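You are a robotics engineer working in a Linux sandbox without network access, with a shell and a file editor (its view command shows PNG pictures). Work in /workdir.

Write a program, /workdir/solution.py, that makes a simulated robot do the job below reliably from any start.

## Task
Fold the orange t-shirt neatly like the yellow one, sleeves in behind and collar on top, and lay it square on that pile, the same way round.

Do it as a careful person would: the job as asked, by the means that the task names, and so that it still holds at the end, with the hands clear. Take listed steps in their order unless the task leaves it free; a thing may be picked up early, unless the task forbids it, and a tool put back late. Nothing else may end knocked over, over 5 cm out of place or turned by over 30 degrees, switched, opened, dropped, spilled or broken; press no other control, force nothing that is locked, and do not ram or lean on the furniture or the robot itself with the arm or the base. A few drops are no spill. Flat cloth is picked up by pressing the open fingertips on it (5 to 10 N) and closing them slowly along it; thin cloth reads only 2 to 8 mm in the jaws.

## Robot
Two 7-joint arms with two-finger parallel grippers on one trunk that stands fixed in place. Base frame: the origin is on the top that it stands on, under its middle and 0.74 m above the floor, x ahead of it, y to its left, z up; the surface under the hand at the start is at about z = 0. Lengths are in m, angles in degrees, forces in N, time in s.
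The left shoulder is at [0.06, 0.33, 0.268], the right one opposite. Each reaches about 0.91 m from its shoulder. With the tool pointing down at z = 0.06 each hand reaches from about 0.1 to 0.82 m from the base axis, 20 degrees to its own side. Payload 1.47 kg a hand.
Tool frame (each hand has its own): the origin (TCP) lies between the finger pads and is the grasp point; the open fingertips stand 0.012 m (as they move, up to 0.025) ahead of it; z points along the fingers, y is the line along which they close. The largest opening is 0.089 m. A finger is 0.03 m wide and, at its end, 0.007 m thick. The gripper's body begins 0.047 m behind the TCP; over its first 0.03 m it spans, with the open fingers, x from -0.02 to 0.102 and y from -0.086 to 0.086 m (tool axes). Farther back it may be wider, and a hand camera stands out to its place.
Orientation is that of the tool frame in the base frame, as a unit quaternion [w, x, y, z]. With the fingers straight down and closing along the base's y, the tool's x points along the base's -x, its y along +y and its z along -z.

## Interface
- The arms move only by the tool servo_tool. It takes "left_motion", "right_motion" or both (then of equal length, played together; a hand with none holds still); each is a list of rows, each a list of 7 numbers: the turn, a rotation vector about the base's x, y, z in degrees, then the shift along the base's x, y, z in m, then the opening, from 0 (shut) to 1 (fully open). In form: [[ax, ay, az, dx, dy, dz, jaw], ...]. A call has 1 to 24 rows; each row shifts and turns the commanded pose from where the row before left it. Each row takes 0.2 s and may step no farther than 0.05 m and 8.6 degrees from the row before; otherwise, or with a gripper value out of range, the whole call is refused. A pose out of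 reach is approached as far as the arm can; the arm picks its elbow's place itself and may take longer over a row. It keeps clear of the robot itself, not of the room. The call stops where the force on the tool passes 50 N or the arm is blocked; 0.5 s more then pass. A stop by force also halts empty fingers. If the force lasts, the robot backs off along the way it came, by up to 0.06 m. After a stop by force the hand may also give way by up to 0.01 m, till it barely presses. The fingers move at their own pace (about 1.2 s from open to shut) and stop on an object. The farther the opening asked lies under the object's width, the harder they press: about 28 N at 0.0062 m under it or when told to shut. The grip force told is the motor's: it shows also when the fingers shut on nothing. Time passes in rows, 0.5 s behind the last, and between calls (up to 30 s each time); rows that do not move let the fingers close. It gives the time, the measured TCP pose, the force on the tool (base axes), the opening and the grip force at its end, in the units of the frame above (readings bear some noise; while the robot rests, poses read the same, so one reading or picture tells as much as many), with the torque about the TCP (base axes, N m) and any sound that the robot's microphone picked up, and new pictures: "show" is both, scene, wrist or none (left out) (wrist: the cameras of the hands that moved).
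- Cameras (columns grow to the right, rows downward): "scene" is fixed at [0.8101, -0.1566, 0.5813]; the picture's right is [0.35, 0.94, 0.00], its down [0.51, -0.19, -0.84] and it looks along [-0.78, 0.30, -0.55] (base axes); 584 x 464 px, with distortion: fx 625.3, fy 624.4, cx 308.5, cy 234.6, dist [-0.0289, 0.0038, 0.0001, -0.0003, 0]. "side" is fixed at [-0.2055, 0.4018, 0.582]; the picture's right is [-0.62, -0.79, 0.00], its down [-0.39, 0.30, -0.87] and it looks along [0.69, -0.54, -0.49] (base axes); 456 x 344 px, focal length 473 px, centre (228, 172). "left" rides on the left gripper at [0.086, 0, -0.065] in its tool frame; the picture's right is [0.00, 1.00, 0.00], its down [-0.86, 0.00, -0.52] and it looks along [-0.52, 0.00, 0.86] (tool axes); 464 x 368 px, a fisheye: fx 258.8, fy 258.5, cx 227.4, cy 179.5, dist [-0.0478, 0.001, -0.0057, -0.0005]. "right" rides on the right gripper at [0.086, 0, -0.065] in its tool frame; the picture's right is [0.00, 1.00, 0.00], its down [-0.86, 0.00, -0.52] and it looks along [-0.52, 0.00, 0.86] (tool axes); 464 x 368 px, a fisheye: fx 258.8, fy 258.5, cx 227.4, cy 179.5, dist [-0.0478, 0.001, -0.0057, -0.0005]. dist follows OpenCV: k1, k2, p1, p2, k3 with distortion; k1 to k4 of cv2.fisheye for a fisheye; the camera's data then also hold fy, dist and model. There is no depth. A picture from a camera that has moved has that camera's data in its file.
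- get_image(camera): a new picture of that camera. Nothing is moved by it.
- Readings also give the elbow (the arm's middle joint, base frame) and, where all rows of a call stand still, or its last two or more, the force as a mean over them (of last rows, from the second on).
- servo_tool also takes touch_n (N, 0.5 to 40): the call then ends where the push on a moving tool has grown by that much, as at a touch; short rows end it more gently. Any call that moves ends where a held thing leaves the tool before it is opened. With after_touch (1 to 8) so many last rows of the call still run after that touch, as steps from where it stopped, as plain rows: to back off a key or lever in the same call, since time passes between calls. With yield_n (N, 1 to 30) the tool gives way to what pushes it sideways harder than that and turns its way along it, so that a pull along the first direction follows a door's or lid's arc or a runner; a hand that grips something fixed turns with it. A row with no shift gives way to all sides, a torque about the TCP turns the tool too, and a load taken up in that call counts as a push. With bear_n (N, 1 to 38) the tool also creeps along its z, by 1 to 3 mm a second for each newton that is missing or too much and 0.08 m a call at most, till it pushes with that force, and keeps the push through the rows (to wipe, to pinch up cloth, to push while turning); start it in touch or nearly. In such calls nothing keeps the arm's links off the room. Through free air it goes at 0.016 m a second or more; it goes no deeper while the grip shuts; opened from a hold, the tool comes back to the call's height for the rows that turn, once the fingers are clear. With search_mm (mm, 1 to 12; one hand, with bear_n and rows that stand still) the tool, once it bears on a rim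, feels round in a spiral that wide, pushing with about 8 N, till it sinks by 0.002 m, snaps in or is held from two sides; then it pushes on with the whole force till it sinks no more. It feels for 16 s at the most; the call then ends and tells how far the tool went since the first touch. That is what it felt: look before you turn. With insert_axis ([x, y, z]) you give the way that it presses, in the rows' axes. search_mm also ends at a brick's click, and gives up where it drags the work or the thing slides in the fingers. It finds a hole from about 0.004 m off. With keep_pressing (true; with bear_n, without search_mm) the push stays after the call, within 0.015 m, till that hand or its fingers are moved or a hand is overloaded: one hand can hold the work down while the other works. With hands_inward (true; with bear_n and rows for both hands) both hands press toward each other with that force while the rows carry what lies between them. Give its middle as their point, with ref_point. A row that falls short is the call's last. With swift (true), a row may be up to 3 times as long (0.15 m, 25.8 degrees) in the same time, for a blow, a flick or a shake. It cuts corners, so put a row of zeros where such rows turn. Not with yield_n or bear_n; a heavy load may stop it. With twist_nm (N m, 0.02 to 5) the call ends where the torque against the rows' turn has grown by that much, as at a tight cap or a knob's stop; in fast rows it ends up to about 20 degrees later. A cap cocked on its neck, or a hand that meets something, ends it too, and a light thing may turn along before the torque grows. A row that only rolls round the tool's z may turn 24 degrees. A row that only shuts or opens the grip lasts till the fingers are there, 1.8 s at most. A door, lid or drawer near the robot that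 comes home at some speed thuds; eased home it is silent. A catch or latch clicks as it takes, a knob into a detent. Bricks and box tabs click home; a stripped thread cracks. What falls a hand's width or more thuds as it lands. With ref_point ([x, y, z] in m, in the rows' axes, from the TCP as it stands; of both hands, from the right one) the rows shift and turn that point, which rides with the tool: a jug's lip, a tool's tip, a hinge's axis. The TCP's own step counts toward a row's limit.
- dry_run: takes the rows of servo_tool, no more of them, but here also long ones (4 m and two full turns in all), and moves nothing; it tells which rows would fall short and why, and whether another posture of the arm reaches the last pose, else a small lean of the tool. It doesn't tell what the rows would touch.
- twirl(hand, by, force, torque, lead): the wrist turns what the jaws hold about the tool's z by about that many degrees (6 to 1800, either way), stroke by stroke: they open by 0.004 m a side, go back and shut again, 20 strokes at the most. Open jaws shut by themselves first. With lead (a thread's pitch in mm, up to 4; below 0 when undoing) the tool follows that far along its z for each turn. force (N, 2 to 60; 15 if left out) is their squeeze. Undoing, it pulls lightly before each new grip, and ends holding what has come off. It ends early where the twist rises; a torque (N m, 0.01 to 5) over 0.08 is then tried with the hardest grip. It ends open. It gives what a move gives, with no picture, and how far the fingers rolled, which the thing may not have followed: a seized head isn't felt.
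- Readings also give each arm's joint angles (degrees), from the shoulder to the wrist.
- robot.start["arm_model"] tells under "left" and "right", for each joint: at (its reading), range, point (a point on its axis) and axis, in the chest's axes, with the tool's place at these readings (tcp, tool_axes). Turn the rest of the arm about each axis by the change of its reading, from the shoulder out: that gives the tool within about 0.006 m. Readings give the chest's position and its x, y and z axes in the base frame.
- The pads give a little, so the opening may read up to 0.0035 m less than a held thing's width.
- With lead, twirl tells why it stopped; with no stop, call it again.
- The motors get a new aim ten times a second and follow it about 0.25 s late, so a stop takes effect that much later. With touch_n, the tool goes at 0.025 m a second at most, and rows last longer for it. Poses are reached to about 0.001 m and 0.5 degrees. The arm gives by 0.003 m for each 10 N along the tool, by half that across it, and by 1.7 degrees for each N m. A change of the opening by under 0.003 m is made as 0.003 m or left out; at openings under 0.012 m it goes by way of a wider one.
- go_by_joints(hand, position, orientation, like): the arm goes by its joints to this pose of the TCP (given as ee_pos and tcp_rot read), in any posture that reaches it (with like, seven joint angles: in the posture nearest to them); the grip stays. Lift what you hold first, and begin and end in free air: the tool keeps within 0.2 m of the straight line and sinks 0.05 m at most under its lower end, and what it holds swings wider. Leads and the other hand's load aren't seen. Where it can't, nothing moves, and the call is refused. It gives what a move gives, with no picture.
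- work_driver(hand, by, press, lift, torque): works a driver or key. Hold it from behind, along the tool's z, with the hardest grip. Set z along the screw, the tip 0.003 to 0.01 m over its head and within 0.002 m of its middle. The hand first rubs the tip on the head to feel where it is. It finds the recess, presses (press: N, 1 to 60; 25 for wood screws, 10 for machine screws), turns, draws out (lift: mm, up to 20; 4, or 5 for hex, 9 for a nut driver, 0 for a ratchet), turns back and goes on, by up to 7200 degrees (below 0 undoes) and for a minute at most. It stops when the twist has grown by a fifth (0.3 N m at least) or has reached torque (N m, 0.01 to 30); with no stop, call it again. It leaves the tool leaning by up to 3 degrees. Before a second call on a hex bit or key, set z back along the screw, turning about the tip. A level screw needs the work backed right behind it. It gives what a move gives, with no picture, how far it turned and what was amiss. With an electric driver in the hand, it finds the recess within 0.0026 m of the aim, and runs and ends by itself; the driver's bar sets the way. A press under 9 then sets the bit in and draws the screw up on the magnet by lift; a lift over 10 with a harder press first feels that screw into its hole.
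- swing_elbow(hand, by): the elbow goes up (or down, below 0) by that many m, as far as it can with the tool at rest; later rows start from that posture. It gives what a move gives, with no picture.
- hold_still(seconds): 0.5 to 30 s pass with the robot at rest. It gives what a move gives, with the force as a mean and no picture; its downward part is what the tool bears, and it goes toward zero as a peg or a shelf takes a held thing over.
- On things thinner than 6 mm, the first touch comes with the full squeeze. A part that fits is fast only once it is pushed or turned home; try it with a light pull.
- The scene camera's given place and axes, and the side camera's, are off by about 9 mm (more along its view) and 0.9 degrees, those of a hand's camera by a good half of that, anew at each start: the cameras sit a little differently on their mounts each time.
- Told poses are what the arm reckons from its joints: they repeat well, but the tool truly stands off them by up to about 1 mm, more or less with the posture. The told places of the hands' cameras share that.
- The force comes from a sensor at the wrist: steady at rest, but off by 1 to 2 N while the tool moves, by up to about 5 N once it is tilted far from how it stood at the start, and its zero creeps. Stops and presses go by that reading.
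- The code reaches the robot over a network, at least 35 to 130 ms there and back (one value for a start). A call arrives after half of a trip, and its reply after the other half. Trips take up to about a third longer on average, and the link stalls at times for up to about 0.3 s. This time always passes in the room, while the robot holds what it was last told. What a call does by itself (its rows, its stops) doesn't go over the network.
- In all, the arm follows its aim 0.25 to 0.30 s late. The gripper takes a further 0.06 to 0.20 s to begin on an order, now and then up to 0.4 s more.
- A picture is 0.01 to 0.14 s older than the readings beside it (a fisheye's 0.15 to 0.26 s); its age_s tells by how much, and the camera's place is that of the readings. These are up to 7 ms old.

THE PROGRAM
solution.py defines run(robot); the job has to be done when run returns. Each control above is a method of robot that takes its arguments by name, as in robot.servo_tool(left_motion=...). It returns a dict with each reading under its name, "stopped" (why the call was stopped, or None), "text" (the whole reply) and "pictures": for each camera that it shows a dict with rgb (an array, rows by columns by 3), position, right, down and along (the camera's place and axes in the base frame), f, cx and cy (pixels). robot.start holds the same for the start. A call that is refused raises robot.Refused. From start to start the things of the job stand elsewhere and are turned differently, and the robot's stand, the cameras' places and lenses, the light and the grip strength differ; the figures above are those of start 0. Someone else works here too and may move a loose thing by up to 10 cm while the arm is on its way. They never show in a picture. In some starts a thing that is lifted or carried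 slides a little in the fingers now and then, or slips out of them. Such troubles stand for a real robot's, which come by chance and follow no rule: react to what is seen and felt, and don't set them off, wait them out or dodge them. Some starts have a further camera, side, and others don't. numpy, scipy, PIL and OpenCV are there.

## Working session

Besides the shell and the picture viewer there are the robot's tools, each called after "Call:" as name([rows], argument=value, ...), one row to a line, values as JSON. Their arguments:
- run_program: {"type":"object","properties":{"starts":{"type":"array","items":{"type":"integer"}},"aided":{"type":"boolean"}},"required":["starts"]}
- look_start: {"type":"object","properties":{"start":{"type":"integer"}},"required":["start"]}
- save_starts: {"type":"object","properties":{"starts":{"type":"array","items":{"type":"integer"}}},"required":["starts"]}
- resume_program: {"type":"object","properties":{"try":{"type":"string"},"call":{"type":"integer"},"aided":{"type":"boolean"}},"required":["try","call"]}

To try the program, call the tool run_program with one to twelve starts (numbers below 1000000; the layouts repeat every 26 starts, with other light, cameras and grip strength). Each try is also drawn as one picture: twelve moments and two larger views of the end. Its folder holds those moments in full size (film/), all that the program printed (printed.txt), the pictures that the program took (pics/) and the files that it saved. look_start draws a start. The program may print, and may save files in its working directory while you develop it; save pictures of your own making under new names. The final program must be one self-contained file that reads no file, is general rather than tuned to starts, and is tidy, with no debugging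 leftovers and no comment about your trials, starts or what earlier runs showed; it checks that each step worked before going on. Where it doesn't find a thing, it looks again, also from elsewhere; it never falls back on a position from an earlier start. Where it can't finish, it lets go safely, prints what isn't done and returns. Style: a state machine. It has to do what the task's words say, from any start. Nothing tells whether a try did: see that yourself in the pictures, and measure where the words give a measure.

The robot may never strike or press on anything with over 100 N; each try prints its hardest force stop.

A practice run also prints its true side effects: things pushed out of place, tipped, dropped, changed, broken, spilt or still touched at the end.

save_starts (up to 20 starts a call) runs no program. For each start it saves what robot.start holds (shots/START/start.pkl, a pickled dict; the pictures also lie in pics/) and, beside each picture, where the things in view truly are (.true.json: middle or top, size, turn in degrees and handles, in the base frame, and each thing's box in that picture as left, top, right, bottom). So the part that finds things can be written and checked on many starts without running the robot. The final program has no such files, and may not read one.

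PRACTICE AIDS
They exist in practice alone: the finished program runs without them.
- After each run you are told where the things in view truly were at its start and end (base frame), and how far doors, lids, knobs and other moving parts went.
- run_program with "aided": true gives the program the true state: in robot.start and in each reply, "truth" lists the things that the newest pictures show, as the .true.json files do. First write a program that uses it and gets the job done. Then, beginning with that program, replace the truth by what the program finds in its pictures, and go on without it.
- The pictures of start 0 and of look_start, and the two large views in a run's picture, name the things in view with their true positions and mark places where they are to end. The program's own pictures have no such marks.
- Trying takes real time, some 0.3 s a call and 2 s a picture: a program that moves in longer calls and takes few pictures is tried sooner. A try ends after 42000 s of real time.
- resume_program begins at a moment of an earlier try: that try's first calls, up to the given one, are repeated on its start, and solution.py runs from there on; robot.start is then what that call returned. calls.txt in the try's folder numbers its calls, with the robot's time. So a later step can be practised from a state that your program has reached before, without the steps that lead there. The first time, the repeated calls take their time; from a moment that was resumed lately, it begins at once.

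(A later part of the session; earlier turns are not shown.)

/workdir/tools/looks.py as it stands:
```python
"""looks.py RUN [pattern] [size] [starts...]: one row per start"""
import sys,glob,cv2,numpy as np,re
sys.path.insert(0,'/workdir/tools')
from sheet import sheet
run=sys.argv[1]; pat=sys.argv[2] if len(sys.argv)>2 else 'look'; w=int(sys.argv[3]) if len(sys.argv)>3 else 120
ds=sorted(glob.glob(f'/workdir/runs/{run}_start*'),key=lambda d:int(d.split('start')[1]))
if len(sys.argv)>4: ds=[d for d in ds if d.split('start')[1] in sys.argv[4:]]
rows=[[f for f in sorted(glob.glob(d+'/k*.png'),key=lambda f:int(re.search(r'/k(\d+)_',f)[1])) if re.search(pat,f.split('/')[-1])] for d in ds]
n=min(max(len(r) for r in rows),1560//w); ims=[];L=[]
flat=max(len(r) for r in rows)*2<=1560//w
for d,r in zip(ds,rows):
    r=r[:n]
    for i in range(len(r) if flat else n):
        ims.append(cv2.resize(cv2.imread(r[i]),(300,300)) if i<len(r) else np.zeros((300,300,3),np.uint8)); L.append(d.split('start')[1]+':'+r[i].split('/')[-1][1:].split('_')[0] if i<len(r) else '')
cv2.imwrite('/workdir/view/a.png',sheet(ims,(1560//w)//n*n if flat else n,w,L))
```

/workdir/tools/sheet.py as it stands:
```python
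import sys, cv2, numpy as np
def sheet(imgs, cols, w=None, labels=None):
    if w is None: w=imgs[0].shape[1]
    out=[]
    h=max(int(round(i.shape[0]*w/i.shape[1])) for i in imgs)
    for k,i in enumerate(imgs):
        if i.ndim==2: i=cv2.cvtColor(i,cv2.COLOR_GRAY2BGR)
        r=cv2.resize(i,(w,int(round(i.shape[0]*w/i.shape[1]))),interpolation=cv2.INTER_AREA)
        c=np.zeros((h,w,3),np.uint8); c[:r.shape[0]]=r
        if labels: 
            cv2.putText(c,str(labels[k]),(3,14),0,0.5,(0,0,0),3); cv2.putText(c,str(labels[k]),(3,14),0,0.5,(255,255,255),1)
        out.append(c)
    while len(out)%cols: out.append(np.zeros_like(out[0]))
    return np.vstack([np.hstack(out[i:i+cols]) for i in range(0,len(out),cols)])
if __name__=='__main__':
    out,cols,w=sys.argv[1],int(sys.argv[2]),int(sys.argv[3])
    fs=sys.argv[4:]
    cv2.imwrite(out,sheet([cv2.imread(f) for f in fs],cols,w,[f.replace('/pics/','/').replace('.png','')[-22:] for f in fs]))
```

View /workdir/view/a.png

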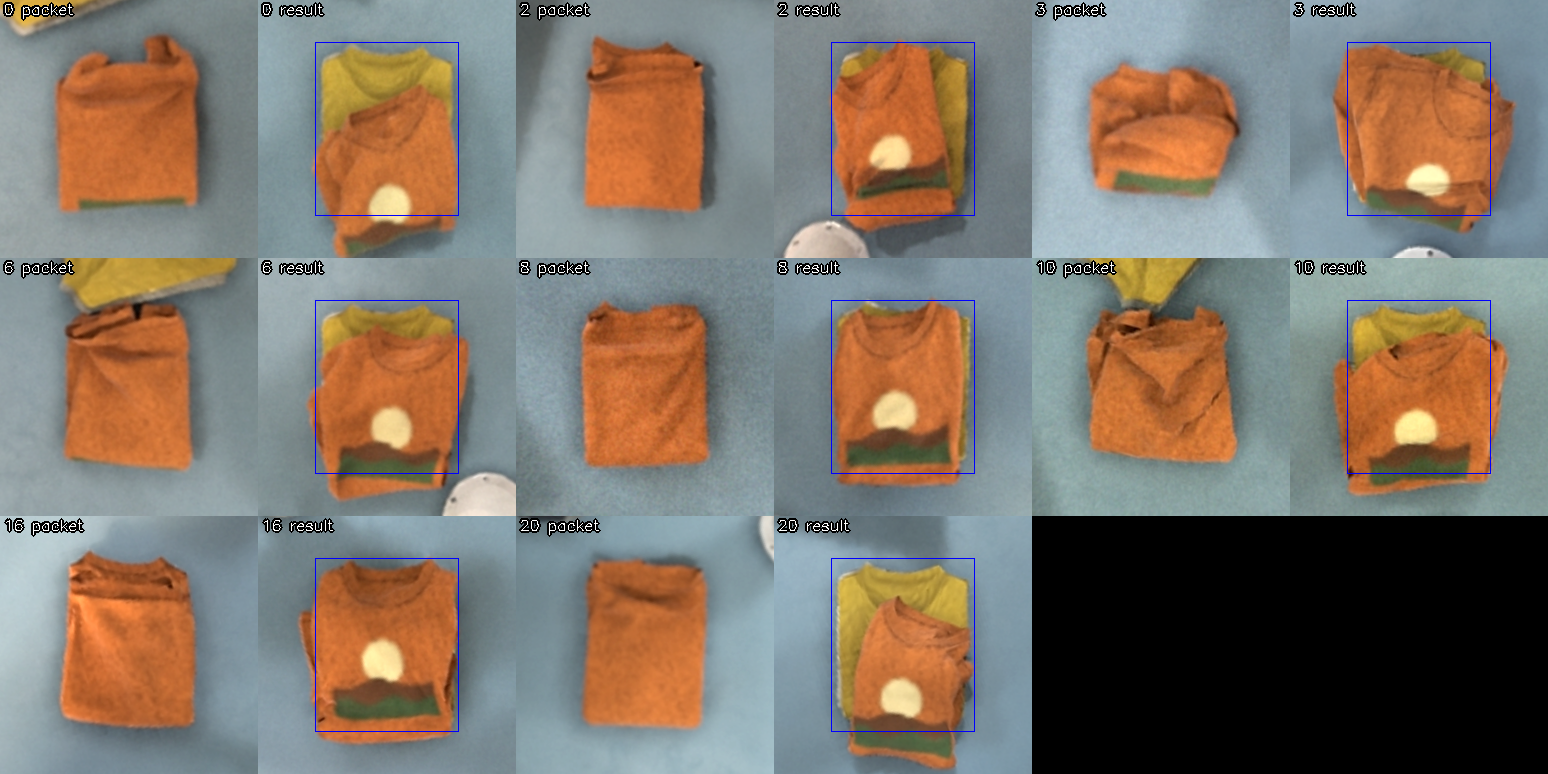

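```bash
cd /workdir
for s in 12 13; do grep '^fit\|^choose\|^dry\|^flap\|^hang' runs/019_start$s/log.txt | cut -c1-250 | uniq | head -20 | tail -12; done; grep '^fit\|^choose\|^dry\|^hang\|^part\|SHORT [0-9]*$' runs/019_start7/log.txt | cut -c1-250;  python tools/looks.py 019 look 170 7 12 13 9 10 16 6 20
```

```text
hang hem pick [0.449 0.363 0.592 0.125] start [  0.163   0.042   0.45  120.      0.14 ] end [  0.518   0.247   0.04  120.      0.14 ] (0, 1)
fit [  0.537   0.261 211.906] [1.008 0.987] 0.863 0.972 [ 0.04 34.44] print False [1.  1.  0.7 0.8 0.4 0.8 0.9 1. ] foldcost 345.688
choose [[200.3, 0.8]]
hang hem pick [0.449 0.373 0.591 0.135] start [  0.163   0.042   0.45  120.      0.14 ] end [  0.518   0.247   0.04  120.      0.14 ] (0, 1)
fit [  0.543   0.258 208.849] [1.008 0.98 ] 0.838 0.972 [14.28 32.8 ] print False [0.9 0.9 0.7 0.7 0.5 0.7 0.9 1. ] foldcost 345.356
flap 1 [0.147 0.171] [0.021 0.328] to [0.04  0.021]
choose [[3.9, 263.4], [4.0, 264.4], [4.3, 263.9]]
flap 1 [0.148 0.171] [0.018 0.327] to [0.038 0.022]
choose [[3.8, 243.5], [3.8, 244.3], [4.1, 244.3]]
flap 1 [0.148 0.17 ] [0.019 0.328] to [0.038 0.022]
choose [[3.9, 257.7], [3.9, 258.7], [4.3, 258.6]]
flap 1 [0.148 0.169] [0.02  0.326] to [0.038 0.023]
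hang hem pick [ 0.2   -0.114  0.47  -0.119] start [ 0.458 -0.412  0.45  30.     0.14 ] end [ 0.253 -0.057  0.04  30.     0.14 ] (0, 1)
fit [  0.246  -0.043 300.238] [1.006 1.   ] 0.851 0.97 [53.6  51.24] print False [1.  0.9 0.6 0.6 1.  0.5 0.9 0.9] foldcost 16.741
flap 1 [0.146 0.217] [0.02  0.326] to [ 0.036 -0.029]
choose [[1.6, 149.8], [1.6, 150.7], [1.7, 150.0]]
flap 1 [0.146 0.216] [0.02  0.328] to [ 0.036 -0.028]
choose [[1.6, 149.9], [1.6, 150.7], [1.7, 150.0]]
flap 1 [0.145 0.219] [0.019 0.325] to [ 0.037 -0.031]
choose [[1.6, 150.6], [1.7, 151.4], [1.7, 150.7]]
flap 1 [0.146 0.218] [0.019 0.326] to [ 0.036 -0.03 ]
choose [[1.6, 149.3], [1.6, 150.1], [1.6, 149.4]]
flap 1 [0.147 0.219] [0.02  0.328] to [ 0.035 -0.03 ]
choose [[1.7, 162.6], [1.7, 107.2], [1.7, 162.7]]
fit [  0.32   -0.041 110.836] [0.998 1.   ] 0.187 0.26 [0. 0.] print False [0.2 0.  0.  0.  0.  0.  0.8 0. ] foldcost 959.553
choose [[63.0, 0.9]]
hang blind pick [ 0.117  0.11   0.251 -0.072] start [  0.508   0.006   0.4   105.      0.125] end [  0.16   -0.088   0.04  105.      0.125] (0, 0)
  mv t=76 stopped in row 16 (left hand): the force on the tool changed by as much as was asked; the commanded pose now lies on the row's line, as far along as the tool got touch_n | l [468, 148, 439, 105, 1, -4] f[1, -3, 0] w7.0 e[9, 32, 56] j[25, -4
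fit [  0.45    0.061 219.22 ] [0.986 0.951] 0.542 0.873 [ 0.8  28.24] print False [0.8 0.7 0.7 0.  0.  0.  0.9 0.5] foldcost 786.017
choose [[32.1, 1.5]]
hang hem pick [ 0.346  0.139  0.519 -0.053] start [ 0.325 -0.366  0.45  -0.     0.14 ] end [ 0.325  0.044  0.04  -0.     0.14 ] (0, 1)
  mv t=152  swift | l [306, 502, 400, 215, 0, 0] f[0, 0, 0] w31.1 e[9, 16, 51] j[-92, -43, 33, 117, 22, 101, -27] | r [174, 73, 320, 180, 0, 4] f[-1, 0, 1] w31.4 e[-1, -33, 56] j[28, -20, 39, 118, 14, 75, 63] SHORT 417
  mv t=153  swift | l [306, 502, 400, 158, 0, 0] f[0, 0, 0] w31.1 e[5, 19, 53] j[-76, -37, 25, 117, 15, 98, -75] | r [76, -156, 360, 136, 2, 1] f[-1, 0, 0] w31.4 e[-17, -45, 42] j[31, -70, 20, 137, 20, 108, 90] SHORT 417
part
fit [  0.317   0.067 271.867] [0.946 0.965] 0.755 0.958 [16.6  65.92] print True [0.9 1.  0.5 0.7 0.5 0.8 0.6 0.9] foldcost 13.227
choose [[36.2, 0.7]]
hang hem pick [0.182 0.047 0.455 0.054] start [ 0.381 -0.284  0.45  15.     0.14 ] end [ 0.275  0.112  0.04  15.     0.14 ] (0, 1)
fit [  0.215   0.176 287.023] [0.941 0.99 ] 0.742 0.966 [78.04 63.  ] print False [0.9 0.6 0.8 0.8 0.4 0.8 0.7 0.9] foldcost 272.793
choose [[62.3, 1.2]]
hang blind pick [ 0.094  0.136  0.518 -0.064] start [ 0.267  0.011  0.4   30.     0.125] end [ 0.448 -0.301  0.04  30.     0.125] (0, 1)
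fit [  0.279  -0.054 308.612] [1.028 0.985] 0.351 0.552 [0. 0.] print False [0.9 0.2 0.  0.  0.  0.  0.4 0.6] foldcost 443.603
choose [[21.7, 0.8]]
hang hem pick [ 0.408  0.024  0.248 -0.115] start [ 0.381 -0.284  0.45  15.     0.14 ] end [ 0.275  0.112  0.04  15.     0.14 ] (1, 1)
  mv t=323 stopped in row 8 (left hand): the force on the tool changed by as much as was asked; the commanded pose now lies on the row's line, as far along as the tool got touch_n | l [483, -237, 485, 195, 19, -37] f[-3, -1, -1] w3.7 e[20, 24, 52] j[
fit [  0.224   0.123 285.925] [0.948 1.041] 0.431 0.866 [7.6  0.28] print False [0.8 0.5 0.4 0.3 0.7 0.1 0.6 0.2] foldcost 130.075
```

View /workdir/view/a.png

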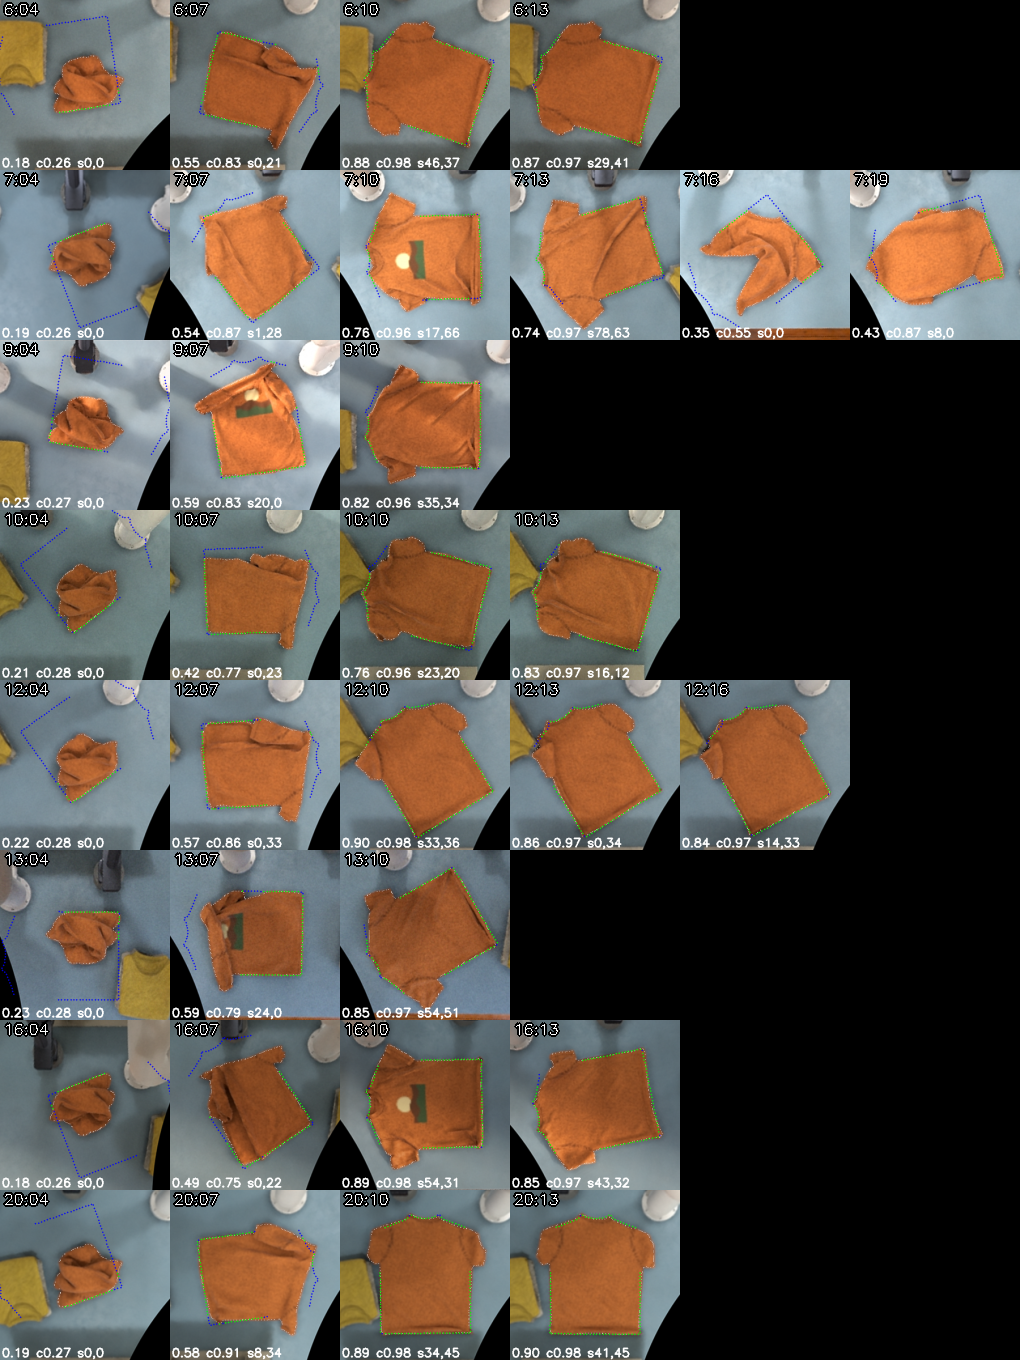

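```bash
cd /workdir && wc -l src/* && ls tools runs | head -100
```

```text
   64 src/0_dev.py
   78 src/1_geometry.py
  185 src/2_model.py
  209 src/3_arms.py
  169 src/4_sight.py
  183 src/5_shirt.py
  159 src/6_plan.py
  107 src/7_eyes.py
  167 src/8_hands.py
  217 src/9_job.py
 1538 total
runs:
003_start0
004_start0
004_start23
004_start24
005_start0
005_start1
005_start10
005_start11
005_start2
005_start3
005_start4
005_start5
005_start6
005_start7
005_start8
005_start9
006_start12
006_start13
006_start14
006_start15
006_start16
006_start17
006_start18
006_start19
006_start20
006_start21
006_start22
007_start0
007_start16
007_start2
007_start23
007_start3
007_start4
007_start7
007_start8
007_start9
008_start4
009_start4
010_start4
011_start4
012_start4
013_start4
014_start4
015_start0
016_start0
016_start10
016_start13
016_start16
016_start17
016_start2
016_start23
016_start3
016_start6
016_start7
016_start8
016_start9
017_start0
017_start10
017_start13
017_start16
017_start17
017_start2
017_start23
017_start3
017_start6
017_start7
017_start8
017_start9
018_start7
019_start0
019_start10
019_start12
019_start13
019_start16
019_start2
019_start20
019_start3
019_start6
019_start7
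019_start8
019_start9

tools:
build.py
crop.py
digest.sh
ed.py
layouts.py
lib.py
looks.py
mock.py
mocks.sh
pics.py
sheet.py
show.sh
world.py
zoom.py
```

```bash
cd /workdir && cat src/9_job.py src/0_dev.py
```

```text
# --------------------------------------------------------------------------------------- the job

MOST_HANGS = 5
MOST_SETBACKS = 4
WIDEST = {"hem": 0.15, "blind": 0.18}  # half the distance to which the hands part to draw the shirt taut


class Job:
    """A state machine: each state checks what the last one left, does one step and names the state to follow."""

    def __init__(self, robot):
        self.arms = Arms(robot)
        self.eyes = Eyes(self.arms)
        self.hands = Hands(self.arms, self.eyes)
        self.pile = self.planner = self.shape = self.fit = self.frame = None
        self.history = []  # the grips of the hangs since the shirt was last in disorder
        self.laid = None  # the direction in which the last hang should have left it
        self.folded = []  # its sides that are folded in
        self.hangs = self.setbacks = self.snags = 0
        self.random = np.random.default_rng(1)

    def prepare(self):
        self.arms.rise(0.38)
        self.eyes.survey()
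        room = self.eyes.room
        if not (room.shirt.any() and room.pile.any()):
            raise Setback("the shirt or the pile is not to be seen")
        self.eyes.calibrate((room.middle(room.shirt) + room.middle(room.pile)) / 2)
        return self.inspect

    def take_stock(self):
        """Map the room anew and measure the pile."""
        self.eyes.survey()
        if not (self.eyes.room.shirt.any() and self.eyes.room.pile.any()):
            raise Setback("the shirt or the pile is not to be seen")
        self.pile = self.eyes.pile()
        self.eyes.room.pile_top = self.pile.top

    def inspect(self):
        """Tell whether the shirt lies flat and face down, at a place where it can be folded."""
        self.take_stock()
        self.planner = Planner(self.eyes.room, self.pile)
        self.shape = self.eyes.shirt(self.eyes.room.middle(self.eyes.room.shirt))
        self.fit = fit = self.shape.fit(self.laid)
        keep("look", shape_image(self.shape, fit))  #DEV
        stash("look", self.shape, fit=(fit.frame, fit.scale), room={k: v.astype(np.float16) if getattr(v, "dtype", 0) == np.float32 else v for k, v in vars(self.eyes.room).items()}, pile=vars(self.pile))  #DEV
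        log("fit", fit.frame, fit.scale, fit.score, fit.cover, np.array(fit.sleeves) * 1e4, "print", self.shape.shows_print, np.array([v for k, v in sorted(fit.parts.items())]).round(1), "foldcost", self.planner.fold_cost(fit.frame)[0])  #DEV
        if (self.lies_flat() and not self.shape.shows_print
                and self.planner.fold_cost(fit.frame, eased_cost)[0] < BLOCKED):
            self.folded, self.history, self.laid = [], [], None
            return self.fold_side
        return self.spread if self.hangs < MOST_HANGS else None

    def lies_flat(self):
        return self.fit.is_flat(max(0.83 - 0.02 * self.history.count("hem"), 0.74))

    def grips(self):
        """Pairs of places to hang the shirt by: the kind of grip, the places, and a doubt."""
        shape, fit = self.shape, self.fit
        in_vain = 0 if self.lies_flat() else len(list(itertools.takewhile("hem".__eq__, self.history[::-1])))
        across, along = HANGS["hem"][0]
        if fit.shows_hem() or fit.score > 0.55 and fit.cover > 0.8:
            corners = on_table(fit.frame, np.array([1, -1]) * across * fit.scale[0], along)
            yield "hem", [shape.inside(corner, 0.013) for corner in corners], 12 * in_vain
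        elif self.history[-1:] == ["blind"]:
            yield "hem", [shape.inside(shape.tip(heading(self.laid + turn)), 0.013) for turn in (135, -135)], 0
        tips = [shape.inside(corner, 0.015) for corner in shape.corners()]
        pairs = sorted(itertools.combinations(tips, 2), key=lambda pair: -norm(pair[0] - pair[1]))
        for rank, (a, b) in enumerate(pairs[:4 + self.snags]):
            yield "blind", [a, b], 30 + 5 * rank

    def hang_plans(self, grips):
        """Ways to hang and lay the shirt, the most promising first."""
        room, planner, face = self.eyes.room, self.planner, -1 if self.shape.shows_print else 1
        options = []
        for (grip, places, doubt), side, turns in itertools.product(grips, (1, -1), TURNS):
            pick = pair_at(*places[::side], PINCH_Z + room.height(places))
            strained = pair_cost(room, pick, turns, 1.0)[0]
            if pick[4] < 0.06 or strained > 4 * BLOCKED:
                continue
            doubt += min(strained, 12 + strained / 20) + 200 * room.height(places) + self.random.uniform(0, 8 * self.snags)
            sides, choices = (((side * face, -side * face), planner.choices(side * face, turns)) if grip == "hem"
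                              else ((1, -1), planner.blind_choices(turns)))
            for laid_side, costs in zip(sides, choices):
                options += [(doubt + costs[place], grip, pick, laid_side, turns, planner.frames[place])
                            for place in planner.best_places(costs)]
        for cost, grip, pick, side, turns, frame in sorted(options, key=lambda option: option[0]):
            start, end = planner.laying_pairs(frame, grip, side)
            cost, legs, levels, *rest = self.hands.hanging(cost, pick, start[0], end[0], turns)
            yield cost, legs, levels, grip, *rest

    def spread(self):
        """Hang the shirt from both hands and lay it out again."""
        if self.snags >= 2:
            return self.fetch
        plans = self.hang_plans(list(self.grips()))
        history, self.history, self.laid = self.history, [], None
        self.hangs += 1
        grip, start, end = self.hands.hang(plans, widest=WIDEST)
        self.history, self.laid = history + [grip], bearing(HANGS[grip][1] * (end - start)[:2])
        self.snags = 0
        return self.inspect

    def fetch(self):
        """Where both hands cannot get at the shirt, pull it to the roomiest place with one."""
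        shape, room = self.shape, self.eyes.room
        places = self.planner.frames
        if not len(places):
            raise Setback("there is no room to spread the shirt")
        middles = on_table(places, 0, 0.21)
        goal = middles[np.argmin(self.planner.cramped(places) + 20 * norm(middles - (0.38, 0)))]
        tips = [shape.inside(corner, 0.015) for corner in shape.corners()]
        start = max(tips, key=lambda tip: min(room.grid.read(room.floor, tip), 0.1) + self.random.uniform(0, 0.03))
        self.snags, self.history, self.laid = 0, [], None
        self.hangs += 1
        self.hands.drag(np.r_[start, PINCH_Z + room.height(start)], np.r_[goal + 0.1 * unit(goal - start), 0.06])
        return self.inspect

    def fold_side(self):
        """Take a corner of the hem and the sleeve above it, and fold that side over onto the back."""
        half = self.pile.width / 2
        shape = self.eyes.shirt(on_table(self.fit.frame, 0, 0.21))
        self.fit = fit = shape.refined(self.fit.frame, self.fit.scale, self.folded)
        frame = fit.frame
        log("side", frame, fit.scale, fit.score, "extents", [[round(1000 * shape.reach(frame, s, u - 0.01, u + 0.01)) for u in (0.02, 0.08, 0.14, 0.2, 0.26, 0.32, 0.36)] for s in (1, -1)], in_frame(frame, shape.rim)[1].min(), in_frame(frame, shape.rim)[1].max())  #DEV
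        if fit.score < 0.5:
            return self.inspect
        side = -self.folded[0] if self.folded else 1
        along = in_frame(frame, shape.rim)[1]
        corner = on_table(frame, side * (shape.reach(frame, side, 0.01, 0.05) - 0.014), 0.02)
        cuff = shape.tip(heading(frame[2] + side * 80), shape.rim[(along > 0.25) & (along < 0.33)])
        starts = np.array([shape.inside(place, 0.013) for place in (corner, cuff)])
        across, along = in_frame(frame, starts)
        ends = on_table(frame, side * (2 * half - np.array([0.006, 0.0])) - across, along)
        log("flap", side, across, along, "to", in_frame(frame, ends)[0])  #DEV
        keep("flap", shape_image(shape, fit, marks=[*starts, *ends]))  #DEV
        stash("flap", shape, fit=(fit.frame, fit.scale))  #DEV
        self.hands.fold(np.c_[starts, (PINCH_Z, PINCH_Z)], np.c_[ends, (LAY_Z, LAY_Z + 0.004)], 0.38 * norm(ends - starts))
        self.folded.append(side)
        return self.halve if len(self.folded) == 2 else self.fold_side

    def halve(self):
        """Fold the hem up to the shoulders."""
        shape = self.eyes.shirt(on_table(self.fit.frame, 0, 0.21), 0.01)
        box = Box(shape, self.fit.frame[2])
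        length = box.length + box.proud[0]
        log("strip", box.frame, box.width, box.length, box.fill, box.proud, "extents", [[round(1000 * shape.reach(self.fit.frame, s, u - 0.01, u + 0.01)) for u in (0.02, 0.08, 0.14, 0.2, 0.26, 0.32, 0.36)] for s in (1, -1)])  #DEV
        keep("strip", shape_image(shape, box=box))  #DEV
        stash("strip", shape, fit=(self.fit.frame, self.fit.scale))  #DEV
        crease = length - self.pile.length + 0.006
        across = np.array([side * max(shape.reach(box.frame, side, 0.01, 0.04) - 0.02, 0.068) for side in (1, -1)])
        starts = on_table(box.frame, across, 0.014)
        ends = on_table(box.frame, across, min(2 * crease - 0.014, length - 0.045))
        self.hands.fold(np.c_[starts, (PINCH_Z + 0.002,) * 2], np.c_[ends, (0.05, 0.05)], (0.135, 0.135))
        self.frame = np.r_[on_table(box.frame, 0, crease), box.frame[2]]
        return self.stack

    def stack(self):
        """Take the folded shirt by its folded edge and turn it over onto the pile."""
        self.take_stock()
        shape = self.eyes.shirt(on_table(self.frame, 0, 0.11), 0.012)
        box = Box(shape, self.frame[2])
        log("packet", box.frame, box.width, box.length, box.fill, box.proud)  #DEV
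        keep("packet", shape_image(shape, box=box))  #DEV
        stash("packet", shape, frame=self.frame)  #DEV
        half = max(box.width / 2 - 0.018, 0.066)
        plans = []
        for side, turns in itertools.product((1, -1), CLOSE_TURNS):
            pick = pair_on(box.frame, side * half, 0.016, PINCH_Z + 0.006)
            start, end = self.pile.landing(-side, half)
            if max(abs(pick[3] - 90), abs(end[3] - 90)) < 140:
                cost = pair_cost(self.eyes.room, np.array([pick, start, end]), turns).max() / BLOCKED
                cost, legs, levels, *rest = self.hands.hanging(cost, pick, start, end, turns)
                plans.append((cost, legs, levels, "packet", *rest))
        self.hands.hang(sorted(plans, key=lambda plan: plan[0]), opening=0.55)
        return self.check

    def check(self):
        shape = self.eyes.shirt(self.pile.middle, self.pile.top + 0.01)
        box = Box(shape, self.pile.frame[2])
        log("result", np.array(in_frame(self.pile.frame, box.frame[:2])), wrap(box.frame[2] - self.pile.frame[2]), box.width, box.length, box.fill, box.proud)  #DEV
        keep("result", shape_image(shape, box=self.pile))  #DEV
        stash("result", shape, pile=vars(self.pile))  #DEV
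        return None

    def let_go(self):
        """Lower what the hands hold, open them and lift them clear."""
        arms = self.arms
        shut = [hand for hand in (0, 1) if arms.jaws[hand] < 0.05]
        if shut:
            low = arms.poses.copy()
            low[shut, 2] = np.minimum(low[shut, 2], 0.1)
            leg = between(arms.poses, low, 12)
            arms.move([leg[:max(np.cumprod(strain(self.eyes.room, leg) < 2 * BLOCKED).sum(), 1)]])
            arms.grip(shut, (0.4, 0.4))
        arms.rise(0.14)

    def run(self):
        state = self.prepare
        while state:
            log("STATE", state.__name__, self.arms.reading["time_s"])  #DEV
            try:
                state = state()
            except Setback as setback:
                log("SETBACK", setback)  #DEV
                self.let_go()
                self.setbacks += 1
                self.snags += 1
                if self.setbacks > MOST_SETBACKS:
                    return
                state = self.inspect if state in (self.spread, self.fetch) else state


def run(robot):
    Job(robot).run()


def log(*a):
    with open("log.txt", "a") as f, np.printoptions(precision=3, suppress=True, linewidth=250):
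        print(*[round(float(x), 3) if isinstance(x, (float, np.floating)) else x for x in a], file=f)


def log_move(arms, hands, aim, options):
    r = arms.reading
    log("  mv t=%.0f" % r["time_s"], r["stopped"] or "", *options, *[
        "| %s %s f%s w%.1f e%s j%s%s" % (HANDS[h][0], np.r_[arms.poses[h, :3] * 1000, arms.poses[h, 3:]].round().astype(int).tolist(),
                               np.round(r[HANDS[h] + "_contact_force"]).astype(int).tolist(), arms.widths[h] * 1000,
                               (arms.elbows[h] * 100).round().astype(int).tolist(), np.round(r[HANDS[h] + "_joint angles"]).astype(int).tolist(),
                               " SHORT %.0f" % (1000 * norm(aim[h, :3] - arms.poses[h, :3])) if norm(aim[h, :3] - arms.poses[h, :3]) > 0.01 else "")
        for h in hands])


def rgb_above(view, grid, z):
    c, r = view.pixels(np.dstack([grid.xy, np.full(grid.xy.shape[:2], z)]))
    return cv2.remap(np.ascontiguousarray(view.picture["rgb"][..., ::-1]), c.astype(np.float32), r.astype(np.float32), cv2.INTER_CUBIC)


def room_image(room):
    im = np.full((*room.tall.shape, 3), 225, np.uint8)
    im[room.floor < 0] = 170
    im[room.tall < 0] = (110, 60, 60)
    im[room.low < 0] = (200, 255, 255)
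    im[room.pile] = (0, 220, 220)
    im[room.shirt] = (0, 120, 255)
    return im


def stash(name, shape, **more):
    import pickle
    pickle.dump(dict(picture=shape.view.picture, axes=shape.view.axes, z=shape.z, low=shape.grid.low, mask=np.packbits(shape.mask), size=shape.mask.shape, **more), open("s%02d_%s.pkl" % (keep.__defaults__[0][0], name), "wb"))


def keep(name, im, n=[0]):
    n[0] += 1
    cv2.imwrite("k%02d_%s.png" % (n[0], name), im)
    log("  pic", n[0], name)


def shape_image(shape, fit=None, marks=(), box=None):
    g = shape.grid
    im = rgb_above(shape.view, g, shape.z)
    P = lambda p: (int(round((p[1] - g.low[1]) / g.cell)), int(round((p[0] - g.low[0]) / g.cell)))
    for p in shape.rim[::5]:
        im[P(p)[::-1]] = (255, 255, 255)
    if fit is not None:
        for p, m in zip(on_table(fit.frame, *(PATTERN.points * fit.scale).T), shape.matches(fit.frame, 0.012, fit.scale)[0]):
            cv2.circle(im, P(p), 1, (0, 255, 0) if m > 0.5 else (255, 0, 0), -1)
    if box is not None:
        c = on_table(box.frame, np.array([1, 1, -1, -1]) * box.width / 2, np.array([0, 1, 1, 0]) * box.length)
        for p in c:
            cv2.drawMarker(im, P(p), (255, 0, 0), cv2.MARKER_CROSS, 7)
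        cv2.circle(im, P(on_table(box.frame, 0, box.length + 0.02)), 2, (0, 0, 255), -1)
    for p in marks:
        cv2.circle(im, P(p), 3, (255, 0, 255), 1)
    c = P(shape.middle); r = 150
    im = cv2.copyMakeBorder(im, r, r, r, r, 0)[c[1]:c[1] + 2 * r, c[0]:c[0] + 2 * r].copy()
    if fit is not None:
        cv2.putText(im, "%.2f c%.2f s%.0f,%.0f" % (fit.score, fit.cover, fit.sleeves[0] * 1e4, fit.sleeves[1] * 1e4), (3, im.shape[0] - 6), 0, 0.7, (255, 255, 255), 2)
    return im
```

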